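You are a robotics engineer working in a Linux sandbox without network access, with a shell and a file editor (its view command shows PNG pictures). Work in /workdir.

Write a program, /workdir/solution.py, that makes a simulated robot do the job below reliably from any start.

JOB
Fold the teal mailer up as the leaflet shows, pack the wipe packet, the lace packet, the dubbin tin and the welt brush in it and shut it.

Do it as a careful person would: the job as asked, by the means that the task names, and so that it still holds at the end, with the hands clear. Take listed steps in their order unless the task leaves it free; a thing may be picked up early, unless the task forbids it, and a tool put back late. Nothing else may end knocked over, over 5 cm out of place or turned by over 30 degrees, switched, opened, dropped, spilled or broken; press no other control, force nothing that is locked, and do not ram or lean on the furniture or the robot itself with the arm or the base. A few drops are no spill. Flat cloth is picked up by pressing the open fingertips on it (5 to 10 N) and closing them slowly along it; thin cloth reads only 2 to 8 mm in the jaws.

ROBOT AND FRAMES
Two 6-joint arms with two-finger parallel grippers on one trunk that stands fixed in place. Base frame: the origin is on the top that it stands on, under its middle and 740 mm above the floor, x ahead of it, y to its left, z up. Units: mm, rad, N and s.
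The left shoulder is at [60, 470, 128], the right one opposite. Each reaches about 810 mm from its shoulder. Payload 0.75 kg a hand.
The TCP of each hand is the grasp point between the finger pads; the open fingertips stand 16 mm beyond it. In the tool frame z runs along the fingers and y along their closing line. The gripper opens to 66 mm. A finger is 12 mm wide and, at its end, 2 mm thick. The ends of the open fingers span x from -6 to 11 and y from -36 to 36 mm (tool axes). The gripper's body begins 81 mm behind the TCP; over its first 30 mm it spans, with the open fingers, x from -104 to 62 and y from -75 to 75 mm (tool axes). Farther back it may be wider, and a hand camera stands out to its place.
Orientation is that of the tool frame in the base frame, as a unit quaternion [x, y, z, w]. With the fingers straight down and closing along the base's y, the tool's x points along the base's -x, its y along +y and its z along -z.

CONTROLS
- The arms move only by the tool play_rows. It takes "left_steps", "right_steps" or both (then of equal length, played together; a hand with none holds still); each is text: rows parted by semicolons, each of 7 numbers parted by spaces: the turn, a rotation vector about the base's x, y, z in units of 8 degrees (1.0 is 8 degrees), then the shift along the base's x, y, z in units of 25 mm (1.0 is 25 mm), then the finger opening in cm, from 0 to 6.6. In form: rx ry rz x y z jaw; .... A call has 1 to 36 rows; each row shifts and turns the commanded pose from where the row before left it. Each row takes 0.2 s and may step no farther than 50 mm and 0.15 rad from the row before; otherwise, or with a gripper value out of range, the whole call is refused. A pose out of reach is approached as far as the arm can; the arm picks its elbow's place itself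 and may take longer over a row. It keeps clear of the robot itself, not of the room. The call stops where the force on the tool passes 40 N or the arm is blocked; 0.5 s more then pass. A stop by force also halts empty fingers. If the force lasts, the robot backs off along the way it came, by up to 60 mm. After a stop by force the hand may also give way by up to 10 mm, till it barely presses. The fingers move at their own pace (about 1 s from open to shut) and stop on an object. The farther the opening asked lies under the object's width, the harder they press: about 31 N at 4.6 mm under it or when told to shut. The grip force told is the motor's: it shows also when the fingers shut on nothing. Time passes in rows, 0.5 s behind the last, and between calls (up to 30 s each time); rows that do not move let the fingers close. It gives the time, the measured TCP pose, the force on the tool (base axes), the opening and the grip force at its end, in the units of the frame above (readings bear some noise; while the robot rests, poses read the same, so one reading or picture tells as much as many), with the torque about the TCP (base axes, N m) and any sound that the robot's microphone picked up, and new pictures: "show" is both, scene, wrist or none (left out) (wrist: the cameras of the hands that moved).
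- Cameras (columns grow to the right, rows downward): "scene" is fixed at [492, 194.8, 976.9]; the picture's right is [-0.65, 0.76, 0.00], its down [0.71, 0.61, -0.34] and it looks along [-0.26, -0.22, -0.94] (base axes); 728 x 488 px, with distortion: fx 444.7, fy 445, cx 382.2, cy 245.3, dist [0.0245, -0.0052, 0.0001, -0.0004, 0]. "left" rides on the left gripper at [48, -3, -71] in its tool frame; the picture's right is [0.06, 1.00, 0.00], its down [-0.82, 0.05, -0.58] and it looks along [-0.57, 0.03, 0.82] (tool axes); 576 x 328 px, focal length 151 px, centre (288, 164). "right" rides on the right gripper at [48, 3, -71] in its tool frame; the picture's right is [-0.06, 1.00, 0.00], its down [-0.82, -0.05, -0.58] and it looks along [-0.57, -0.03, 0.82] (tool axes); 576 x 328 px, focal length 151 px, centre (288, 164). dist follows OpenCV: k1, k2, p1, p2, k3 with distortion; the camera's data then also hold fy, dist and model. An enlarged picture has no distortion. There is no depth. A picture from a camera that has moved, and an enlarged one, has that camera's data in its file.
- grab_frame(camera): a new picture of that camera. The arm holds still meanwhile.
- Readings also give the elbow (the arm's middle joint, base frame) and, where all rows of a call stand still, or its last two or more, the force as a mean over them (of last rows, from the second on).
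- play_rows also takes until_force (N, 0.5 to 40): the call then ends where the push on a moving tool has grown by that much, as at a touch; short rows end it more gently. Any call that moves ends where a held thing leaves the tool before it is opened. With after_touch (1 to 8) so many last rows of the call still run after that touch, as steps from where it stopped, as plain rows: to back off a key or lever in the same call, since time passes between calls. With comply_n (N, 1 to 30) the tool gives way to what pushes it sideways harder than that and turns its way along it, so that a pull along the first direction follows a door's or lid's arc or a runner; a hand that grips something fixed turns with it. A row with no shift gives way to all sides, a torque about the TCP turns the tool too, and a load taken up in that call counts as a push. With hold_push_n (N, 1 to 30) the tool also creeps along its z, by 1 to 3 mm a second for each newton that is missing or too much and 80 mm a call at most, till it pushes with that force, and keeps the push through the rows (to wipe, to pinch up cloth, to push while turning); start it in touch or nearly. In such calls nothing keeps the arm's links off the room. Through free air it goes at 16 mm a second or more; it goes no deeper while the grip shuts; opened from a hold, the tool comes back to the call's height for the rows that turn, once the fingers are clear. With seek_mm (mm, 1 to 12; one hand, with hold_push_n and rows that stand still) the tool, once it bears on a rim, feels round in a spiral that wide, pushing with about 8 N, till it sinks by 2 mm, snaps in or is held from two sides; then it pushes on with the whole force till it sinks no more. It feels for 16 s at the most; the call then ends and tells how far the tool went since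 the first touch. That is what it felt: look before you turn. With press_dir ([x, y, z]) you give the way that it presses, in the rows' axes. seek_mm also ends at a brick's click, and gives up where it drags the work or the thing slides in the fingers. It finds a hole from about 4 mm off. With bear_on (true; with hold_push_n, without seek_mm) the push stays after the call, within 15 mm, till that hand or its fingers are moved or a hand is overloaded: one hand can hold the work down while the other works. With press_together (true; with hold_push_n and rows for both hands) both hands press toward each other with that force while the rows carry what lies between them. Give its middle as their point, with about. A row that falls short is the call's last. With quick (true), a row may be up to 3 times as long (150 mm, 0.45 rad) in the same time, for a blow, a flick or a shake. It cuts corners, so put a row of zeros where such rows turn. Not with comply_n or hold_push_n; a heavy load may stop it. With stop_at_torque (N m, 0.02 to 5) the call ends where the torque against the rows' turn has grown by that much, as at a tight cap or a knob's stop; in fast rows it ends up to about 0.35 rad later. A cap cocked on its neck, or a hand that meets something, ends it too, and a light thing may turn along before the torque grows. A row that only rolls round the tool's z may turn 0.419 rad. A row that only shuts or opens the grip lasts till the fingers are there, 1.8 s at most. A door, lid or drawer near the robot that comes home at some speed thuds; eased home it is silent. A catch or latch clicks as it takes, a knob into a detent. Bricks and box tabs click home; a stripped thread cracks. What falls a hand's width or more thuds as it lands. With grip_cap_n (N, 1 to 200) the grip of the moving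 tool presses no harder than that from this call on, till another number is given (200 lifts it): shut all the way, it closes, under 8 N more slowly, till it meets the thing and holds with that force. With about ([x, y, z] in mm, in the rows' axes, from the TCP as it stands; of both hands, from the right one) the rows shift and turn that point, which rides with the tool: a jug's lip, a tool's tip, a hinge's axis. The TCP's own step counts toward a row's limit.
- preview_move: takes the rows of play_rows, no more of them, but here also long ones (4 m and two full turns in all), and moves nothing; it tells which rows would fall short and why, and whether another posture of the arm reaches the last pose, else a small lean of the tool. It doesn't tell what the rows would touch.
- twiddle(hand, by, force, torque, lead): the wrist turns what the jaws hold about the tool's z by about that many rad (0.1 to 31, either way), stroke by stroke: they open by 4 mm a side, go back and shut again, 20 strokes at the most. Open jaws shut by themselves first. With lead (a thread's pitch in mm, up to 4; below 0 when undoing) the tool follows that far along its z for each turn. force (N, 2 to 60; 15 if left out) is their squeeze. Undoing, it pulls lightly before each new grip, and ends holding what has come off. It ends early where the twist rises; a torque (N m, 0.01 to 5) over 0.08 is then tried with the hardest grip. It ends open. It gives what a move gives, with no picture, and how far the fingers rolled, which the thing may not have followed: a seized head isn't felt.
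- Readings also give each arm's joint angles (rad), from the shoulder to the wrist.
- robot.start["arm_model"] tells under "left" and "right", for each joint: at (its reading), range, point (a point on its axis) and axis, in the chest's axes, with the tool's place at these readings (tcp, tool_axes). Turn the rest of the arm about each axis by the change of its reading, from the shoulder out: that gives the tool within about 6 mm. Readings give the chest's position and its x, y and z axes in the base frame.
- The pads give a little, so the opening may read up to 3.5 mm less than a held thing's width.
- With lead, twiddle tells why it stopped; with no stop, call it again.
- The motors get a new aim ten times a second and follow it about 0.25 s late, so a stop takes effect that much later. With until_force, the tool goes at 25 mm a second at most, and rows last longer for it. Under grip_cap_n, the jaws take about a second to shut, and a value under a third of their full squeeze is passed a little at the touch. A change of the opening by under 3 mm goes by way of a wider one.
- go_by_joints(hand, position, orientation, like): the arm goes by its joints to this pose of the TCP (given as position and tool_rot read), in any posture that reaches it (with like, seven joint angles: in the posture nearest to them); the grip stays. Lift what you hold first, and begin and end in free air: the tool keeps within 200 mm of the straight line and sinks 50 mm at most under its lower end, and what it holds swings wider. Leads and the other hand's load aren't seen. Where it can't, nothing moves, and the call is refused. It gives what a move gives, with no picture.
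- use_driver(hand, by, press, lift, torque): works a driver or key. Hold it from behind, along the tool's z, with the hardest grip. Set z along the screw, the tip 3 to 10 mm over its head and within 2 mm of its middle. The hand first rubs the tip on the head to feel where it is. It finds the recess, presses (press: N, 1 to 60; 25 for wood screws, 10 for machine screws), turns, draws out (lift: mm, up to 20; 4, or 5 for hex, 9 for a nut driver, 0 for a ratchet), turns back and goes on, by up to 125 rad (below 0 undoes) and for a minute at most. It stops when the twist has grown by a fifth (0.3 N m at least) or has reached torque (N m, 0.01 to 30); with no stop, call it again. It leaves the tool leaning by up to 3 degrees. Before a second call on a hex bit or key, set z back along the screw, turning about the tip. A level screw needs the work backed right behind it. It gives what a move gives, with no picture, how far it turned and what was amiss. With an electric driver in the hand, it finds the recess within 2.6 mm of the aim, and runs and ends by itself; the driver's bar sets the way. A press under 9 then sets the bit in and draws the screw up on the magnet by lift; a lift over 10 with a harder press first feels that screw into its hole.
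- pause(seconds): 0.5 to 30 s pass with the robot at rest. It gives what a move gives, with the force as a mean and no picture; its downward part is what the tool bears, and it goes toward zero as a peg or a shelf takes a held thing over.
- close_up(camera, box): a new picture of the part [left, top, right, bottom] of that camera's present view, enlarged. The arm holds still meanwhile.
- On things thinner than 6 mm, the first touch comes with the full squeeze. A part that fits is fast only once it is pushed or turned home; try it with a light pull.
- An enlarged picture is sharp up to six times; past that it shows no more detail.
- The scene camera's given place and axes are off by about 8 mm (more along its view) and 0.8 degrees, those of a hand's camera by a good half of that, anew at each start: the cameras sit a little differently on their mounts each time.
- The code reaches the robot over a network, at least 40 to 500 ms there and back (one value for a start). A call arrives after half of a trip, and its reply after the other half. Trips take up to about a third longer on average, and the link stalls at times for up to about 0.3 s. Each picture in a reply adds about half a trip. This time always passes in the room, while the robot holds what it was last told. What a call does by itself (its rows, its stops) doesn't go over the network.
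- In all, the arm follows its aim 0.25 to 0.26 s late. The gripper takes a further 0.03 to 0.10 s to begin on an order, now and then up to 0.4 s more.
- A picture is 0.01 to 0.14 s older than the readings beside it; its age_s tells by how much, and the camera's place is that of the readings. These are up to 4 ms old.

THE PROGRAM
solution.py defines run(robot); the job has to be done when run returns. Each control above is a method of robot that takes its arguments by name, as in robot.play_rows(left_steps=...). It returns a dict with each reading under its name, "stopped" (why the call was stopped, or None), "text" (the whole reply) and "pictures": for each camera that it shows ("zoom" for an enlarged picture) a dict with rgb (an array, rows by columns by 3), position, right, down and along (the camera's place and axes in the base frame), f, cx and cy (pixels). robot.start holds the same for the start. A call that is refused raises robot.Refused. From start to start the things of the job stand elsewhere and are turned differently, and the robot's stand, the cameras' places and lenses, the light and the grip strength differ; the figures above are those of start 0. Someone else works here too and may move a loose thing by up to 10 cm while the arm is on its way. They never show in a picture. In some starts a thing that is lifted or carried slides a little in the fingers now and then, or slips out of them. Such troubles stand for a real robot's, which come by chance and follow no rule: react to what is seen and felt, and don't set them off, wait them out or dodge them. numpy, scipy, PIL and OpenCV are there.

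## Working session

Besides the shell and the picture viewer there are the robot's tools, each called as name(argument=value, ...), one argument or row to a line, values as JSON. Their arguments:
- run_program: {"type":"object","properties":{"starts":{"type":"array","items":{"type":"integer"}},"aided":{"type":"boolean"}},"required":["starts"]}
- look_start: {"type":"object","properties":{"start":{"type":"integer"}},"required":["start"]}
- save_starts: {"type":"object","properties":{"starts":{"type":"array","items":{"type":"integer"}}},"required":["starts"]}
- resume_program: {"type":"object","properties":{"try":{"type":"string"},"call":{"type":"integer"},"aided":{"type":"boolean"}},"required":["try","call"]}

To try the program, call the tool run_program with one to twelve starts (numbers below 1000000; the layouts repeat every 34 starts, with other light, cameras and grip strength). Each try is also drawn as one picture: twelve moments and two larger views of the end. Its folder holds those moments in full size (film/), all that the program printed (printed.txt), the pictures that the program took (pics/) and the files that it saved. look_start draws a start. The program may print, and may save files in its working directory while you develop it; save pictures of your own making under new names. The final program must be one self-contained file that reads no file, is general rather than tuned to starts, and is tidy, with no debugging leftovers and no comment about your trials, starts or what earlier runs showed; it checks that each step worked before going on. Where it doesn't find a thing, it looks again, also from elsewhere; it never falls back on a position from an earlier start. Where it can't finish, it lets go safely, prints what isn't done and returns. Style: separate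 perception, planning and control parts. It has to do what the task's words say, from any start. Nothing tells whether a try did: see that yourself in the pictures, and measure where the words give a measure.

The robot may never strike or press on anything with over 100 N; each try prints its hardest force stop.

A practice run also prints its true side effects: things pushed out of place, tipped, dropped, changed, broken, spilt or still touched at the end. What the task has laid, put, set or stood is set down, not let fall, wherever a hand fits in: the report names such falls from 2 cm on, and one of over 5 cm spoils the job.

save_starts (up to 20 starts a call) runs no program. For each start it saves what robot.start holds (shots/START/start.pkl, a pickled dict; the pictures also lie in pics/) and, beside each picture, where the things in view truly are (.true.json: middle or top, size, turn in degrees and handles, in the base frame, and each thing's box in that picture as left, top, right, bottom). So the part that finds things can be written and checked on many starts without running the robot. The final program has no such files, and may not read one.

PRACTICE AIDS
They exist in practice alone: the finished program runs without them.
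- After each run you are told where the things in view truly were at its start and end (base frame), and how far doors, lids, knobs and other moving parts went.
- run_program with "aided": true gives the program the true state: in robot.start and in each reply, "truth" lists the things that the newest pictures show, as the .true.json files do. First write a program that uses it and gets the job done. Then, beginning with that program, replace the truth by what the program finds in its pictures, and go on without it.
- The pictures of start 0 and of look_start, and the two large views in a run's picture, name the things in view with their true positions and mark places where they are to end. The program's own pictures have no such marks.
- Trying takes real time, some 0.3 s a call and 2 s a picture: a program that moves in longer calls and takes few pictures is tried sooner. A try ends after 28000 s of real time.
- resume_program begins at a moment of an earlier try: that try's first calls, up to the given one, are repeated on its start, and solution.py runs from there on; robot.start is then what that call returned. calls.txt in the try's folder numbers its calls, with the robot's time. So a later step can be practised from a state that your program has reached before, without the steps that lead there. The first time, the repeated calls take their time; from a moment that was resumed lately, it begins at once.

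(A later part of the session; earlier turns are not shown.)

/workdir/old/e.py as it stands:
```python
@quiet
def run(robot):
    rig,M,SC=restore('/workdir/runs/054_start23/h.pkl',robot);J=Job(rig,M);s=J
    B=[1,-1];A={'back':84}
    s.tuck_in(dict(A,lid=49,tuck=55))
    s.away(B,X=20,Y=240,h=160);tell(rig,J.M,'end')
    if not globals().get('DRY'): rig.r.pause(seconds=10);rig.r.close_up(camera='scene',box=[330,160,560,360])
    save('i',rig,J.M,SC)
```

```bash
cd /workdir && wc -l src/* dev/* && cat dev/e.py
```

```text
   117 src/1_geometry.py
   130 src/2_model.py
   258 src/3_perception.py
    96 src/4_things.py
   318 src/5_control.py
   379 src/6_planning.py
   125 src/7_lookout.py
   557 src/8_steps.py
    13 dev/e.py
   117 dev/hooks.py
  2110 total
DROPS={3:{'wipe packet':(0,50)},7:{'dubbin tin':(5,-30),'welt brush':(0,-62)}}
_set_down=Job.set_down
def _dropping(self,thing,side,place):
    d=DROPS.get(start_number(),{}).pop(thing.name,None) if place[2,3]>1 else None
    if d:
        self.rig.move({side:[over(place@planar(*d,0),80-place[2,3]),Way(jaw=66)]},hold=3);raise Trouble('TEST DROP')
    _set_down(self,thing,side,place)
Job.set_down=_dropping
@dev
def run(robot):
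    job=whole(robot,tries=3)
    for _ in range(2):
        job.rig.wait(30);job.rig.view();note(' later',*[f"{n}={v:.1f}" for n,v in true_angles(DEV['truth'].values()).items() if n in('lid','tuck','back')])
```

```bash
cd /workdir && cat src/8_steps.py | head -520
```

```text
# ======================================================================================
# The job's steps
#
# Each step looks first, does what is missing, and raises Trouble unless it then sees its result.
# ======================================================================================


def anywhere(name, low, high, step):
    return [{name: angle} for angle in np.arange(low, high + 0.1, step)]


def side_shapes(side):
    """How a side may stand: flat, more or less creased, or rolled in."""
    shapes = [(outer, min(bend, 50), max(bend - 50, 0)) for outer, bend in product(range(0, 81, 10), range(0, 121, 12))]
    return [{name + SIGN[side]: angle for name, angle in zip(("outer", "top", "inner"), shape)} for shape in shapes + [(90, 81, 99)]]


def lid_shapes():
    """How the lid may stand once its flaps are creased: sprung open, or with its tuck flap behind the front wall."""
    return [{"lid": lid, "tuck": 57 if lid < 76 else 179 - lid} for lid in range(29, 102, 3)]


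def is_near(place, goal, distance, degrees):
    return np.linalg.norm(place[:2, 3] - goal[:2, 3]) < distance and abs(yaw_of(inverse(goal) @ place)) < np.radians(degrees)


class Job:
    def __init__(self, robot):
        self.rig = Rig(robot)
        self.lookout = Lookout(self.rig)
        self.mailer, self.look = self.lookout.mailer, self.lookout.look
        self.loose, self.packed = things_to_pack(), []  # the packed things' places are in the mailer's frame

    def angle(self, name, side=None):
        return self.mailer.angles[name + SIGN.get(side, "")]

    # ---- moves that many steps share

    def go(self, sides, ways, settle=False, **options):
        """Move one hand or both along ways in the mailer's frame; `ways` may be a function of the side."""
        sides = np.atleast_1d(sides).tolist()
        plan = {side: ways(side) if callable(ways) else ways for side in sides}
        self.rig.move({side: [placed(way, side, self.mailer.place) for way in plan[side]] for side in sides}, **options)
        if settle:
            self.rig.settle(sides)

    def shifted(self, side, step, **more):
        """The way to a step from the hand's present goal."""
        here = placed(Way(inverse(self.mailer.place) @ self.rig.arm[side].goal), side, np.eye(4))
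        return Way(pose(step) @ here.pose, **more)

    def rise(self, sides, height):
        """Lift the fingertips straight up to a height, or as far as the arms can."""
        ways = {}
        for side in np.atleast_1d(sides).tolist():
            arm = self.rig.arm[side]
            for lift in np.arange(height - put(arm.goal, TIP)[2], 3, -15)[::-1]:
                if arm.posture(pose(lift * UP) @ arm.goal, arm.aim) is not None:
                    ways[side] = [Way(pose(lift * UP) @ arm.goal)]
        if ways:
            self.rig.move(ways)

    def away(self, sides=SIDES):
        self.rise(sides, 120)
        self.rig.move({side: [vantage(self.mailer.place, side)] for side in np.atleast_1d(sides).tolist()}, speed=200)

    def grasp(self, side, ways, least, most):
        """Go through the ways with open jaws, shut them, and check by their width that they hold something."""
        self.go(side, ways, settle=True)
        self.go(side, [Way(jaw=0)], hold=3, grip_cap_n=200)
        expect(least < self.rig.arm[side].width < most, f"the {HAND[side]} hand closed to {self.rig.arm[side].width} mm")

    def let_go(self, side, jaw):
        self.go(side, [Way(rows=2), Way(jaw=jaw)], hold=3)
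        self.go(side, [self.shifted(side, 60 * UP)])

    def take_front_wall(self, side, Y=22):
        self.grasp(side, [on_front_wall(self.angle("front"), 95, 40, Y, swing=True), on_front_wall(self.angle("front"), 42, 40, Y)], 0.3, 6)

    def take_side_wall(self, side, X=0):
        self.grasp(side, [on_side_wall(36, 105, X, swing=True), on_side_wall(36, 30, X)], 5, 13)

    # ---- after trouble

    def lower_load(self, side):
        arm = self.rig.arm[side]
        if arm.jaw == 0 and arm.width > 20:
            self.go(side, [self.shifted(side, UP * (4 - arm.tip()[2]))], until_force=8)

    def release(self, side):
        arm = self.rig.arm[side]
        self.go(side, [Way(rows=2), Way(jaw=max(arm.jaw, arm.width + 14))], hold=3)

    def back_out(self, side):
        self.rig.move({side: [Way(self.rig.arm[side].goal @ pose(-45 * UP))]}, speed=60, grip_cap_n=200)

    def retreat(self):
        for side, move in product(SIDES, (self.lower_load, self.release, self.back_out, self.away)):
            try:
                move(side)
            except Trouble as trouble:
                print(f"while backing off: {trouble}")

    # ---- getting ready

    def survey(self):
        self.lookout.find_blank()
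        self.lookout.calibrate()
        self.lookout.calibrate_scene()

    def clear_space(self):
        self.lookout.find_things(self.loose)
        areas = working_areas(self.mailer.place)
        for thing in self.loose:
            if room_around(thing, areas) < 10:
                space, frame = self.pick_up(thing)
                place = space.parking_place(replace(thing, place=frame), areas)
                self.rig.move({space.arm.side: space.carrying(frame, place)})
                self.set_down(thing, space.arm.side, place)

    def slide(self, goal):
        """Slide the blank under both hands' fingertips; they slip on it, so each stroke is made longer than the way left."""
        press = pinning(0, 110, (0.25, 0), 8, EY)
        for stretch in (1, 1.4, 1.4, 1.4, 1.4, 1.4):
            start = self.mailer.place
            self.go(SIDES, press)
            self.mailer.place = blend(start, goal, stretch)
            self.go(SIDES, [press[-1], replace(press[-2], rows=8)], speed=50, spin=0.25, hold=2)
            self.away()
            self.mailer.place = blend(start, goal, 0.65 * stretch)
            self.look()
            if is_near(self.mailer.place, goal, 9, 3):
                return

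    def drag(self, goal):
        """Slide the mailer by its left side wall or, until that stands, by its front wall."""
        side = LEFT if self.is_rolled(LEFT) else RIGHT
        (self.take_side_wall if side == LEFT else self.take_front_wall)(side)
        self.rig.move({side: [Way(goal @ inverse(self.mailer.place) @ self.rig.arm[side].goal)]}, speed=70)
        self.mailer.place = goal
        self.rig.settle([side])
        self.let_go(side, 30)
        self.away(side)
        self.look()

    def bring(self, goal, distance=9, degrees=3):
        """Bring the mailer to a place, unless it lies that near to it."""
        if not is_near(self.mailer.place, goal, distance, degrees):
            (self.drag if self.angle("front") > 60 else self.slide)(goal)
            expect(is_near(self.mailer.place, goal, 12, 5), "the mailer did not get to its place")

    def centre_blank(self):
        self.away()
        self.look()
        self.bring(FOLDING_PLACE)

    # ---- folding

    def fold_back_ear(self, side):
        doubt = anywhere("back ear" + SIGN[side], 0, 112, 7)
        self.look(doubt)
        self.bring(FOLDING_PLACE, 25, 9)
        if self.angle("back ear", side) < 14:
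            self.go(side, [nip_back_ear(0, 100, swing=True), nip_back_ear(0, 12), nip_back_ear(0, 5, speed=25)], settle=True)
            self.go(side, [nip_back_ear(0, speed=15), nip_back_ear(0, force=18, rows=2)])
            self.go(side, [nip_back_ear(0, 0, 18, True)], hold=2, grip_cap_n=9)
            self.go(side, [nip_back_ear(angle, 0, 20, True) for angle in (12.5, 25, 37.5, 50)], spin=0.4)
            self.go(side, [nip_back_ear(50, 1, 0, True, rows=2), nip_back_ear(50, 3), nip_back_ear(50, 4)], hold=4)
            self.go(side, [nip_back_ear(50, 12), nip_back_ear(25, 70)], grip_cap_n=200)
            self.away(side)
            self.look(doubt)
            expect(self.angle("back ear", side) >= 14, "the ear stayed flat")
        if self.angle("back ear", side) < 80:
            self.go(-side, pinning(-25, 42, (0, -0.35), 16), hold=1)
            self.look()
            approach, sweep = back_ear_sweep(self.angle("back ear", side))
            self.go(side, approach, settle=True)
            self.go(side, sweep, speed=60)
            self.away()
            self.look(doubt)
            expect(self.angle("back ear", side) >= 80, "the ear sprang back")

    def fold_front_wall(self):
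        doubts = [anywhere("front", 0, 100, 5)] + [anywhere("front ear" + sign, -60, 30, 10) for sign in SIGN.values()]
        pin = pinning(-20, 22, (0.35, -0.2), 14, EY)
        self.look(*doubts)
        self.bring(FOLDING_PLACE, 25, 9)
        if self.angle("front") < 14:
            ear = on_back_ear(0, 0, 0, 24)
            self.grasp(RIGHT, [on_back_ear(0, 0, 40, 110, swing=True), replace(ear, jaw=40)], 0.3, 6)
            self.go(RIGHT, [tipped(ear, -290 * EX, -EY, 6.5)], speed=40, settle=True)
            self.go(LEFT, [behind_front_wall(40, 110, jaw=66, swing=True), behind_front_wall(7, 80, jaw=66)], settle=True)
            self.go(LEFT, [behind_front_wall(10, 49, jaw=66, speed=30)])
            self.go(RIGHT, [ear], speed=40)
            self.let_go(RIGHT, 30)
            self.go(RIGHT, pin, hold=1)
            self.go(LEFT, front_wall_start(), speed=40)
            self.away()
            self.look(*doubts)
            expect(self.angle("front") >= 14, "the front wall stayed flat")
        if self.angle("front") < 77:
            self.go(RIGHT, pin, hold=1)
            self.look()
            approach, over, back = front_wall_sweep(self.angle("front"))
            self.go(LEFT, approach, settle=True)
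            self.go(LEFT, over, speed=40)
            for force in (12, 17, 22):
                self.go(LEFT, [behind_front_wall(172, 46, force, rows=2)], hold=2)
                if self.rig.arm[LEFT].lag()[2] > -8:
                    break
            self.go(LEFT, back)
            self.away()
            self.look(*doubts)
            expect(self.angle("front") >= 77, "the front wall sprang back")

    def fold_front_ear(self, side):
        doubt = anywhere("front ear" + SIGN[side], -60, 110, 10)
        self.look(doubt)
        if self.angle("front ear", side) < 80:
            self.bring(FOLDING_PLACE, 25, 9)
            self.take_front_wall(-side, 40)
            self.go(-side, [Way(push=-12 * UP, rows=2)])
            self.go(side, front_ear_sweep(self.angle("front")))
            self.let_go(-side, 40)
            self.away()
            self.look(doubt)
            expect(self.angle("front ear", side) >= 80, "the ear sprang back")

    def is_creased(self, side):
        return self.angle("outer", side) > 30 and self.angle("top", side) + self.angle("inner", side) > 30

    def is_rolled(self, side):
        return self.angle("outer", side) > 84 and self.angle("top", side) + self.angle("inner", side) > 160

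    def crease_side(self, side):
        """The other hand tilts the mailer for the fingers to get under the flat side, and then holds it down."""
        self.look(side_shapes(side))
        if self.is_creased(side):
            return
        self.bring(ROLLING_PLACE, 25, 9)
        if self.is_rolled(-side):
            self.take_side_wall(-side)
            holding, line = on_side_wall(0), (OUTER * EY, -EX, 7.5)
        else:
            self.take_front_wall(-side)
            holding, line = on_front_wall(self.angle("front"), 42, 0), (-290 * EX, -EY, 8.5)
        if self.angle("outer", side) < 20:
            self.go(-side, [tipped(holding, *line)], speed=50, settle=True)
        self.go(side, [behind_side(35, 0, 0, 110, swing=True), behind_side(7.5, 0, 0, 71)], settle=True)
        self.go(side, [behind_side(8.5, 0, 0, 45, speed=40)])
        self.go(-side, [holding, replace(holding, push=-14 * UP, rows=2)], speed=40)
        self.go(side, side_sweep(), speed=50)
        self.let_go(-side, 36)
        self.away()
        self.look(side_shapes(side))
        expect(self.is_creased(side), "the side wall's top is not creased")

    def raise_back_wall(self):
        """Ends with the right hand holding the wall up by its ear."""
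        self.go(LEFT, pinning(-14, 42, (-0.05, -0.05), 18, EY - EX, 40), hold=1)
        self.look(anywhere("back", 0, 60, 3))
        start = self.angle("back")
        self.grasp(RIGHT, [raising_back_wall(start, 30, 100, swing=True), raising_back_wall(start, 30)], 0.3, 6)
        self.go(RIGHT, [raising_back_wall(back) for back in (*np.linspace(start, 62, 9)[1:], 65)], speed=40, grip_cap_n=20)
        self.go(LEFT, [self.shifted(LEFT, 6 * UP, rows=2), self.shifted(LEFT, (15, 15, 40)), self.shifted(LEFT, (25, 45, 125))])
        self.away(LEFT)
        self.go(RIGHT, [raising_back_wall(back) for back in (72, 78)], speed=40)
        self.mailer.angles["back"] = 72
        self.straighten_back_wall()

    def straighten_back_wall(self):
        arm = self.rig.arm[RIGHT]
        for _ in range(4):
            self.look(anywhere("back", 50, 100, 2))
            short = 87.5 - self.angle("back")
            if abs(short) < 1.5 and arm.push[2] < 0:
                return
            turned = hinged(put(self.mailer.place, BACK * EX), self.mailer.place[:3, 1], np.radians(short)) @ arm.true()
            self.rig.move({RIGHT: [Way(pose(arm.lag()[2] * UP) @ turned, push=(1, 0, -6), rows=2)]}, speed=30)
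        expect(abs(short) < 4, "the back wall does not stand upright")

    def squeeze_side(self, side):
        """Squeeze the inner wall down beside the outer one; friction holds it back until the jaws have opened again."""
        for _ in range(8):
            self.go(side, [on_side_wall(22, 20)], speed=40, hold=2)
            self.go(side, [on_side_wall(0, 20)], hold=4)
            if self.rig.arm[side].width < 10.5:
                return
        raise Trouble("the inner wall did not come down")

    def seat_tabs(self, side, clicks):
        """Bear down on the squeezed side, whose inner wall creeps down, until this many clicks have been heard."""
        self.go(side, [on_side_wall(0, 20, push=-18 * UP, rows=3)])
        for _ in range(8):
            if self.rig.clicks < clicks:
                self.rig.wait(3)
        self.go(side, [on_side_wall(0, 20, rows=2)])

    def roll_side(self, side):
        """Roll a creased side over the ears until both its tabs take; the other hand holds the box."""
        clicks = self.rig.clicks + 2
        ready, roll = rolling_side()
        self.go(side, ready, settle=True)
        self.go(side, roll, speed=50, grip_cap_n=200)
        for _ in range(3):
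            if self.rig.clicks < clicks:
                self.squeeze_side(side)
                self.seat_tabs(side, clicks)
        expect(self.rig.clicks >= clicks, "the tabs did not click")
        self.go(side, [on_side_wall(26, 20)], hold=2)
        self.go(side, [on_side_wall(26, 90)])
        self.let_go(-side, 26)
        self.away()
        self.look(side_shapes(side), anywhere("back", 40, 94, 3))
        expect(self.is_rolled(side), "the side sprang open")

    def roll_first_side(self):
        self.look(side_shapes(LEFT), anywhere("back", 0, 90, 3))
        if not self.is_rolled(LEFT):
            self.bring(RAISING_PLACE, 6)
            self.raise_back_wall()
            self.roll_side(LEFT)

    def roll_second_side(self):
        self.look(side_shapes(RIGHT))
        if not self.is_rolled(RIGHT):
            self.bring(ROLLING_PLACE, 25, 9)
            self.take_side_wall(LEFT)
            self.go(LEFT, [Way(push=-12 * UP, rows=2)])
            self.look()
            self.roll_side(RIGHT)

    # ---- packing

    def space_for(self, thing):
        """The space of the hand on whose side a thing lies."""
        others = [other.outline() for other in self.loose if other is not thing and other.place is not None]
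        floor = put(self.mailer.place, np.c_[PANELS["floor"].outline, np.zeros(4)])
        return Space(self.rig.arm[LEFT if thing.place[1, 3] > 0 else RIGHT], others + [floor], OPEN_LID if self.is_rolled(LEFT) else MAST)

    def find_again(self, thing, side):
        near, thing.place = thing.place, None
        thing.place = self.lookout.sight(thing, side, near, 110)
        expect(thing.place is not None, f"the {thing.name} is not where it was")

    def hover(self, thing, side, frame):
        """Bring the open hand over a thing, and see from there just where it lies."""
        self.rise(side, HOVER_HEIGHT)
        self.rig.move({side: [over(frame, HOVER_HEIGHT, 66, swing=True), over(frame, 40)]})
        self.rig.settle([side])
        self.find_again(thing, side)

    def draw_out(self, thing, space):
        """Slide a thing to where the hand can take it."""
        side = space.arm.side
        frame, step = space.draw(thing)
        self.hover(thing, side, frame)
        if np.linalg.norm(thing.place[:3, 3] - frame[:3, 3]) < 20:
            ready, draw = drawing(thing, pose(thing.place[:3, 3], frame[:3, :3]), step)
            self.rig.move({side: ready})
            self.rig.settle([side])
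            self.rig.move({side: draw})
            self.find_again(thing, side)

    def approach(self, thing, space):
        """Get over a thing; returns the frame to take it in."""
        for _ in range(8):
            options = space.grips(thing)
            if not options:
                self.draw_out(thing, space)
                continue
            self.hover(thing, space.arm.side, options[0])
            for frame in thing.frames():
                if is_near(frame, options[0], 20, 7) and space.reaches(frame, -4):
                    return frame
        raise Trouble(f"the {thing.name} does not keep its place")

    def pick_up(self, thing):
        """Take a thing from the table and lift it a little; returns the space of the hand, and the frame it was taken in."""
        self.lookout.find_things([thing])
        space = self.space_for(thing)
        arm, side = space.arm, space.arm.side
        frame = self.approach(thing, space)
        self.rig.move({side: [over(frame, 24, min(66, thing.size[1] + 24))]})
        self.rig.settle([side])
        thing.place = None
        self.rig.move({side: [over(frame, 0)]}, speed=50)
        expect(arm.lag()[2] > -6, f"the fingers came down on the {thing.name}")
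        self.rig.move({side: [Way(jaw=0)]}, hold=3, grip_cap_n=200)
        expect(-6 < arm.width - thing.size[1] < 3, f"the fingers missed the {thing.name}")
        self.rig.move({side: [over(frame, CARRY_HEIGHT)]}, speed=80)
        return space, frame

    def set_down(self, thing, side, place):
        expect(self.rig.arm[side].width > thing.size[1] - 6, f"the {thing.name} slipped out")
        self.rig.move({side: [over(place, 8)]}, speed=60)
        self.rig.settle([side], 1.5)
        self.rig.move({side: [over(place, -1.5, speed=30), Way(jaw=min(66, thing.size[1] + 9))]}, hold=3)
        self.rig.move({side: [over(place, 40), over(place, HOVER_HEIGHT, 66)]}, speed=80)
        expect(self.lookout.sight(thing, side, place, 15) is not None, f"the {thing.name} does not lie where it was put")
        thing.place = place

    def search_box(self, thing):
        """A thing that has slipped from the hand may have fallen into the box."""
        for stack in STACKS:
            if thing.place is None:
                above = self.mailer.place @ stack
                self.rig.move({LEFT: [over(above, 95, 66, swing=True)]})
                thing.place = self.lookout.sight_in_box(thing, LEFT)
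        self.away(LEFT)

    def pack(self, thing):
        self.look()
        self.bring(SHUTTING_PLACE, 12, 4)
        if thing.place is None:
            self.search_box(thing)
        if thing.place is None or thing.place[2, 3] < CARD:
            space, frame = self.pick_up(thing)
            side, place = space.arm.side, self.mailer.place @ packing_place(thing, self.packed)
            far, near = (self.mailer.place @ planar(0, Y * side, 0) for Y in (250, 160))
            self.rig.move({side: space.carrying(frame, far) + [over(near, 80), over(place, 80 - place[2, 3])]})
            self.set_down(thing, side, place)
            self.away(side)
        self.loose.remove(thing)
        self.packed.append(replace(thing, place=inverse(self.mailer.place) @ thing.place))

    # ---- shutting

    def lid_angles(self):
        wings = (anywhere("wing" + sign, 0, 55, 11) + [{"wing" + sign: 88}] for sign in SIGN.values())
        return anywhere("lid", 0, 75, 3), anywhere("tuck", 0, 90, 10), *wings

    def crease_tuck(self):
        self.look(*self.lid_angles())
        if self.angle("tuck") < 42:
            self.bring(SHUTTING_PLACE, 12, 4)
            self.take_side_wall(LEFT, 30)
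            self.go(LEFT, [Way(push=-15 * UP, rows=2)])
            self.look()
            angles, start = self.mailer.angles, self.angle("tuck")
            self.grasp(RIGHT, [beside_tuck(angles), on_tuck(angles, start, 40)], 0.3, 6)
            self.go(RIGHT, [on_tuck(angles, tuck) for tuck in (*np.linspace(start, 120, 7)[1:], 120, 90, 60)], spin=0.5)
            self.go(RIGHT, [on_tuck(angles, 60, 30)], hold=2)
            self.go(RIGHT, [on_tuck(angles, 60, 30, 60)])
            self.let_go(LEFT, 30)
            self.away()
            self.look(*self.lid_angles())
            expect(self.angle("tuck") >= 42, "the tuck flap sprang back")

    def wings_are_in(self):
        return self.angle("lid") > 35 and min(self.angle("wing", side) for side in SIDES) > 75

    def fold_wings(self):
        """Crease the lid by its flat wings, fold these, and lower the lid until they stand inside the side walls."""
        self.look(*self.lid_angles())
        if self.wings_are_in():
            return
        self.bring(SHUTTING_PLACE, 7, 3)
        angles, lid = dict(self.mailer.angles), self.angle("lid")
        wing = {side: self.angle("wing", side) for side in SIDES}
        self.go(SIDES, lambda side: [beside_wing(dict(angles, **{"wing+": wing[side]})), on_wing(angles, wing[side], lid, 40)], settle=True)
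        self.go(SIDES, [Way(jaw=0)], hold=4, grip_cap_n=200)
        expect(all(arm.width > 0.3 for arm in self.rig.arm.values()), "the fingers missed a wing")
        if lid < 30:
            stages = [(0, a, 4) for a in (20, 35, 50, 65, 76, 84, 84)] + [(0, 70, 2), (0, 55, 2), (5, 40, 2), (20, 28, 2), (45, 22, 2)]
            self.go(SIDES, [on_wing(angles, wing, lid, down=down) for wing, lid, down in stages], spin=0.5)
        self.go(SIDES, [on_wing(angles, wing, 20, down=3) for wing in (60, 72, 84, 90, 95)], spin=0.5)
        self.go(SIDES, [on_wing(angles, 95, lid, down=3) for lid in (27, 34, 41, 47)], spin=0.4)
        self.go(SIDES, [on_wing(angles, 90, 47, rows=2), on_wing(angles, 90, 47, 14)], hold=3)
        self.go(SIDES, [on_wing(angles, *p) for p in ((90, 46, 14, 20), (90, 42, 14, 45), (50, 30, 14, 80))])
        self.away()
        self.look(*self.lid_angles())
        expect(self.wings_are_in(), "the wings are not inside")

    def lead_tuck_in(self):
        """Lower the lid, and bend the tuck flap so far that it passes behind the front wall."""
        angles, lid = self.mailer.angles, self.angle("lid")
        self.go(RIGHT, [astride_tuck(angles, lid, angles["tuck"], 50, swing=True), astride_tuck(angles, lid, angles["tuck"], 6)], settle=True)
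        stages = ((0, angles["tuck"]), (50, 68), (52, 80), (55, 92), (58, 102), (61, 108), (66, 108), (71, 106), (76, 103), (79, 100))
        self.rig.follow(RIGHT, [placed(astride_tuck(angles, max(lid, low), tuck), RIGHT, self.mailer.place) for low, tuck in stages])
        self.go(RIGHT, [pressing_lid(angles, 79, 3, dip=60, jaw=38, rows=4)], speed=50)

    def press_lid(self):
        """Press the lid a little harder each time, until the fingertip tells that it lies level with the walls."""
        angles = self.mailer.angles
        level = 180 - angles["back"]
        self.go(RIGHT, [pressing_lid(angles, 82, 2, rows=4)], speed=50)
        for force in range(0, 15, 2):
            self.go(RIGHT, [pressing_lid(angles, level, force, 3, rows=2)], speed=30)
            if self.rig.arm[RIGHT].lag()[2] > -1.5:
                break
        expect(self.rig.arm[RIGHT].lag()[2] > -4, "the lid does not go all the way down")
        self.go(RIGHT, [pressing_lid(angles, level, height=70)])

    def shut_lid(self):
        """The left hand stands behind the box, so that it cannot slide away from the right one."""
        self.look(lid_shapes())
        tucked = self.angle("lid") > 76
        if not tucked:
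            self.fold_wings()
        angles = self.mailer.angles
        approach, press = backstop()
        self.go(LEFT, approach, settle=True)
        self.go(LEFT, press)
        if tucked:
            self.go(RIGHT, [pressing_lid(angles, 80, height=60, swing=True), pressing_lid(angles, 80, height=8)], settle=True)
        else:
            self.lead_tuck_in()
        self.press_lid()
        self.go(LEFT, [self.shifted(LEFT, (-3, 0, 4), rows=2), self.shifted(LEFT, (-12, 20, 20)), self.shifted(LEFT, (-15, 70, 90))])
        self.away()
        self.rig.wait(5)
        self.look(lid_shapes())
        expect(self.angle("back") + self.angle("lid") > 172, "the lid sprang open")

    def steps(self):
        yield "find the blank", self.survey
        yield "make room", self.clear_space
        yield "slide the blank between the hands", self.centre_blank
        for side in SIDES:
```

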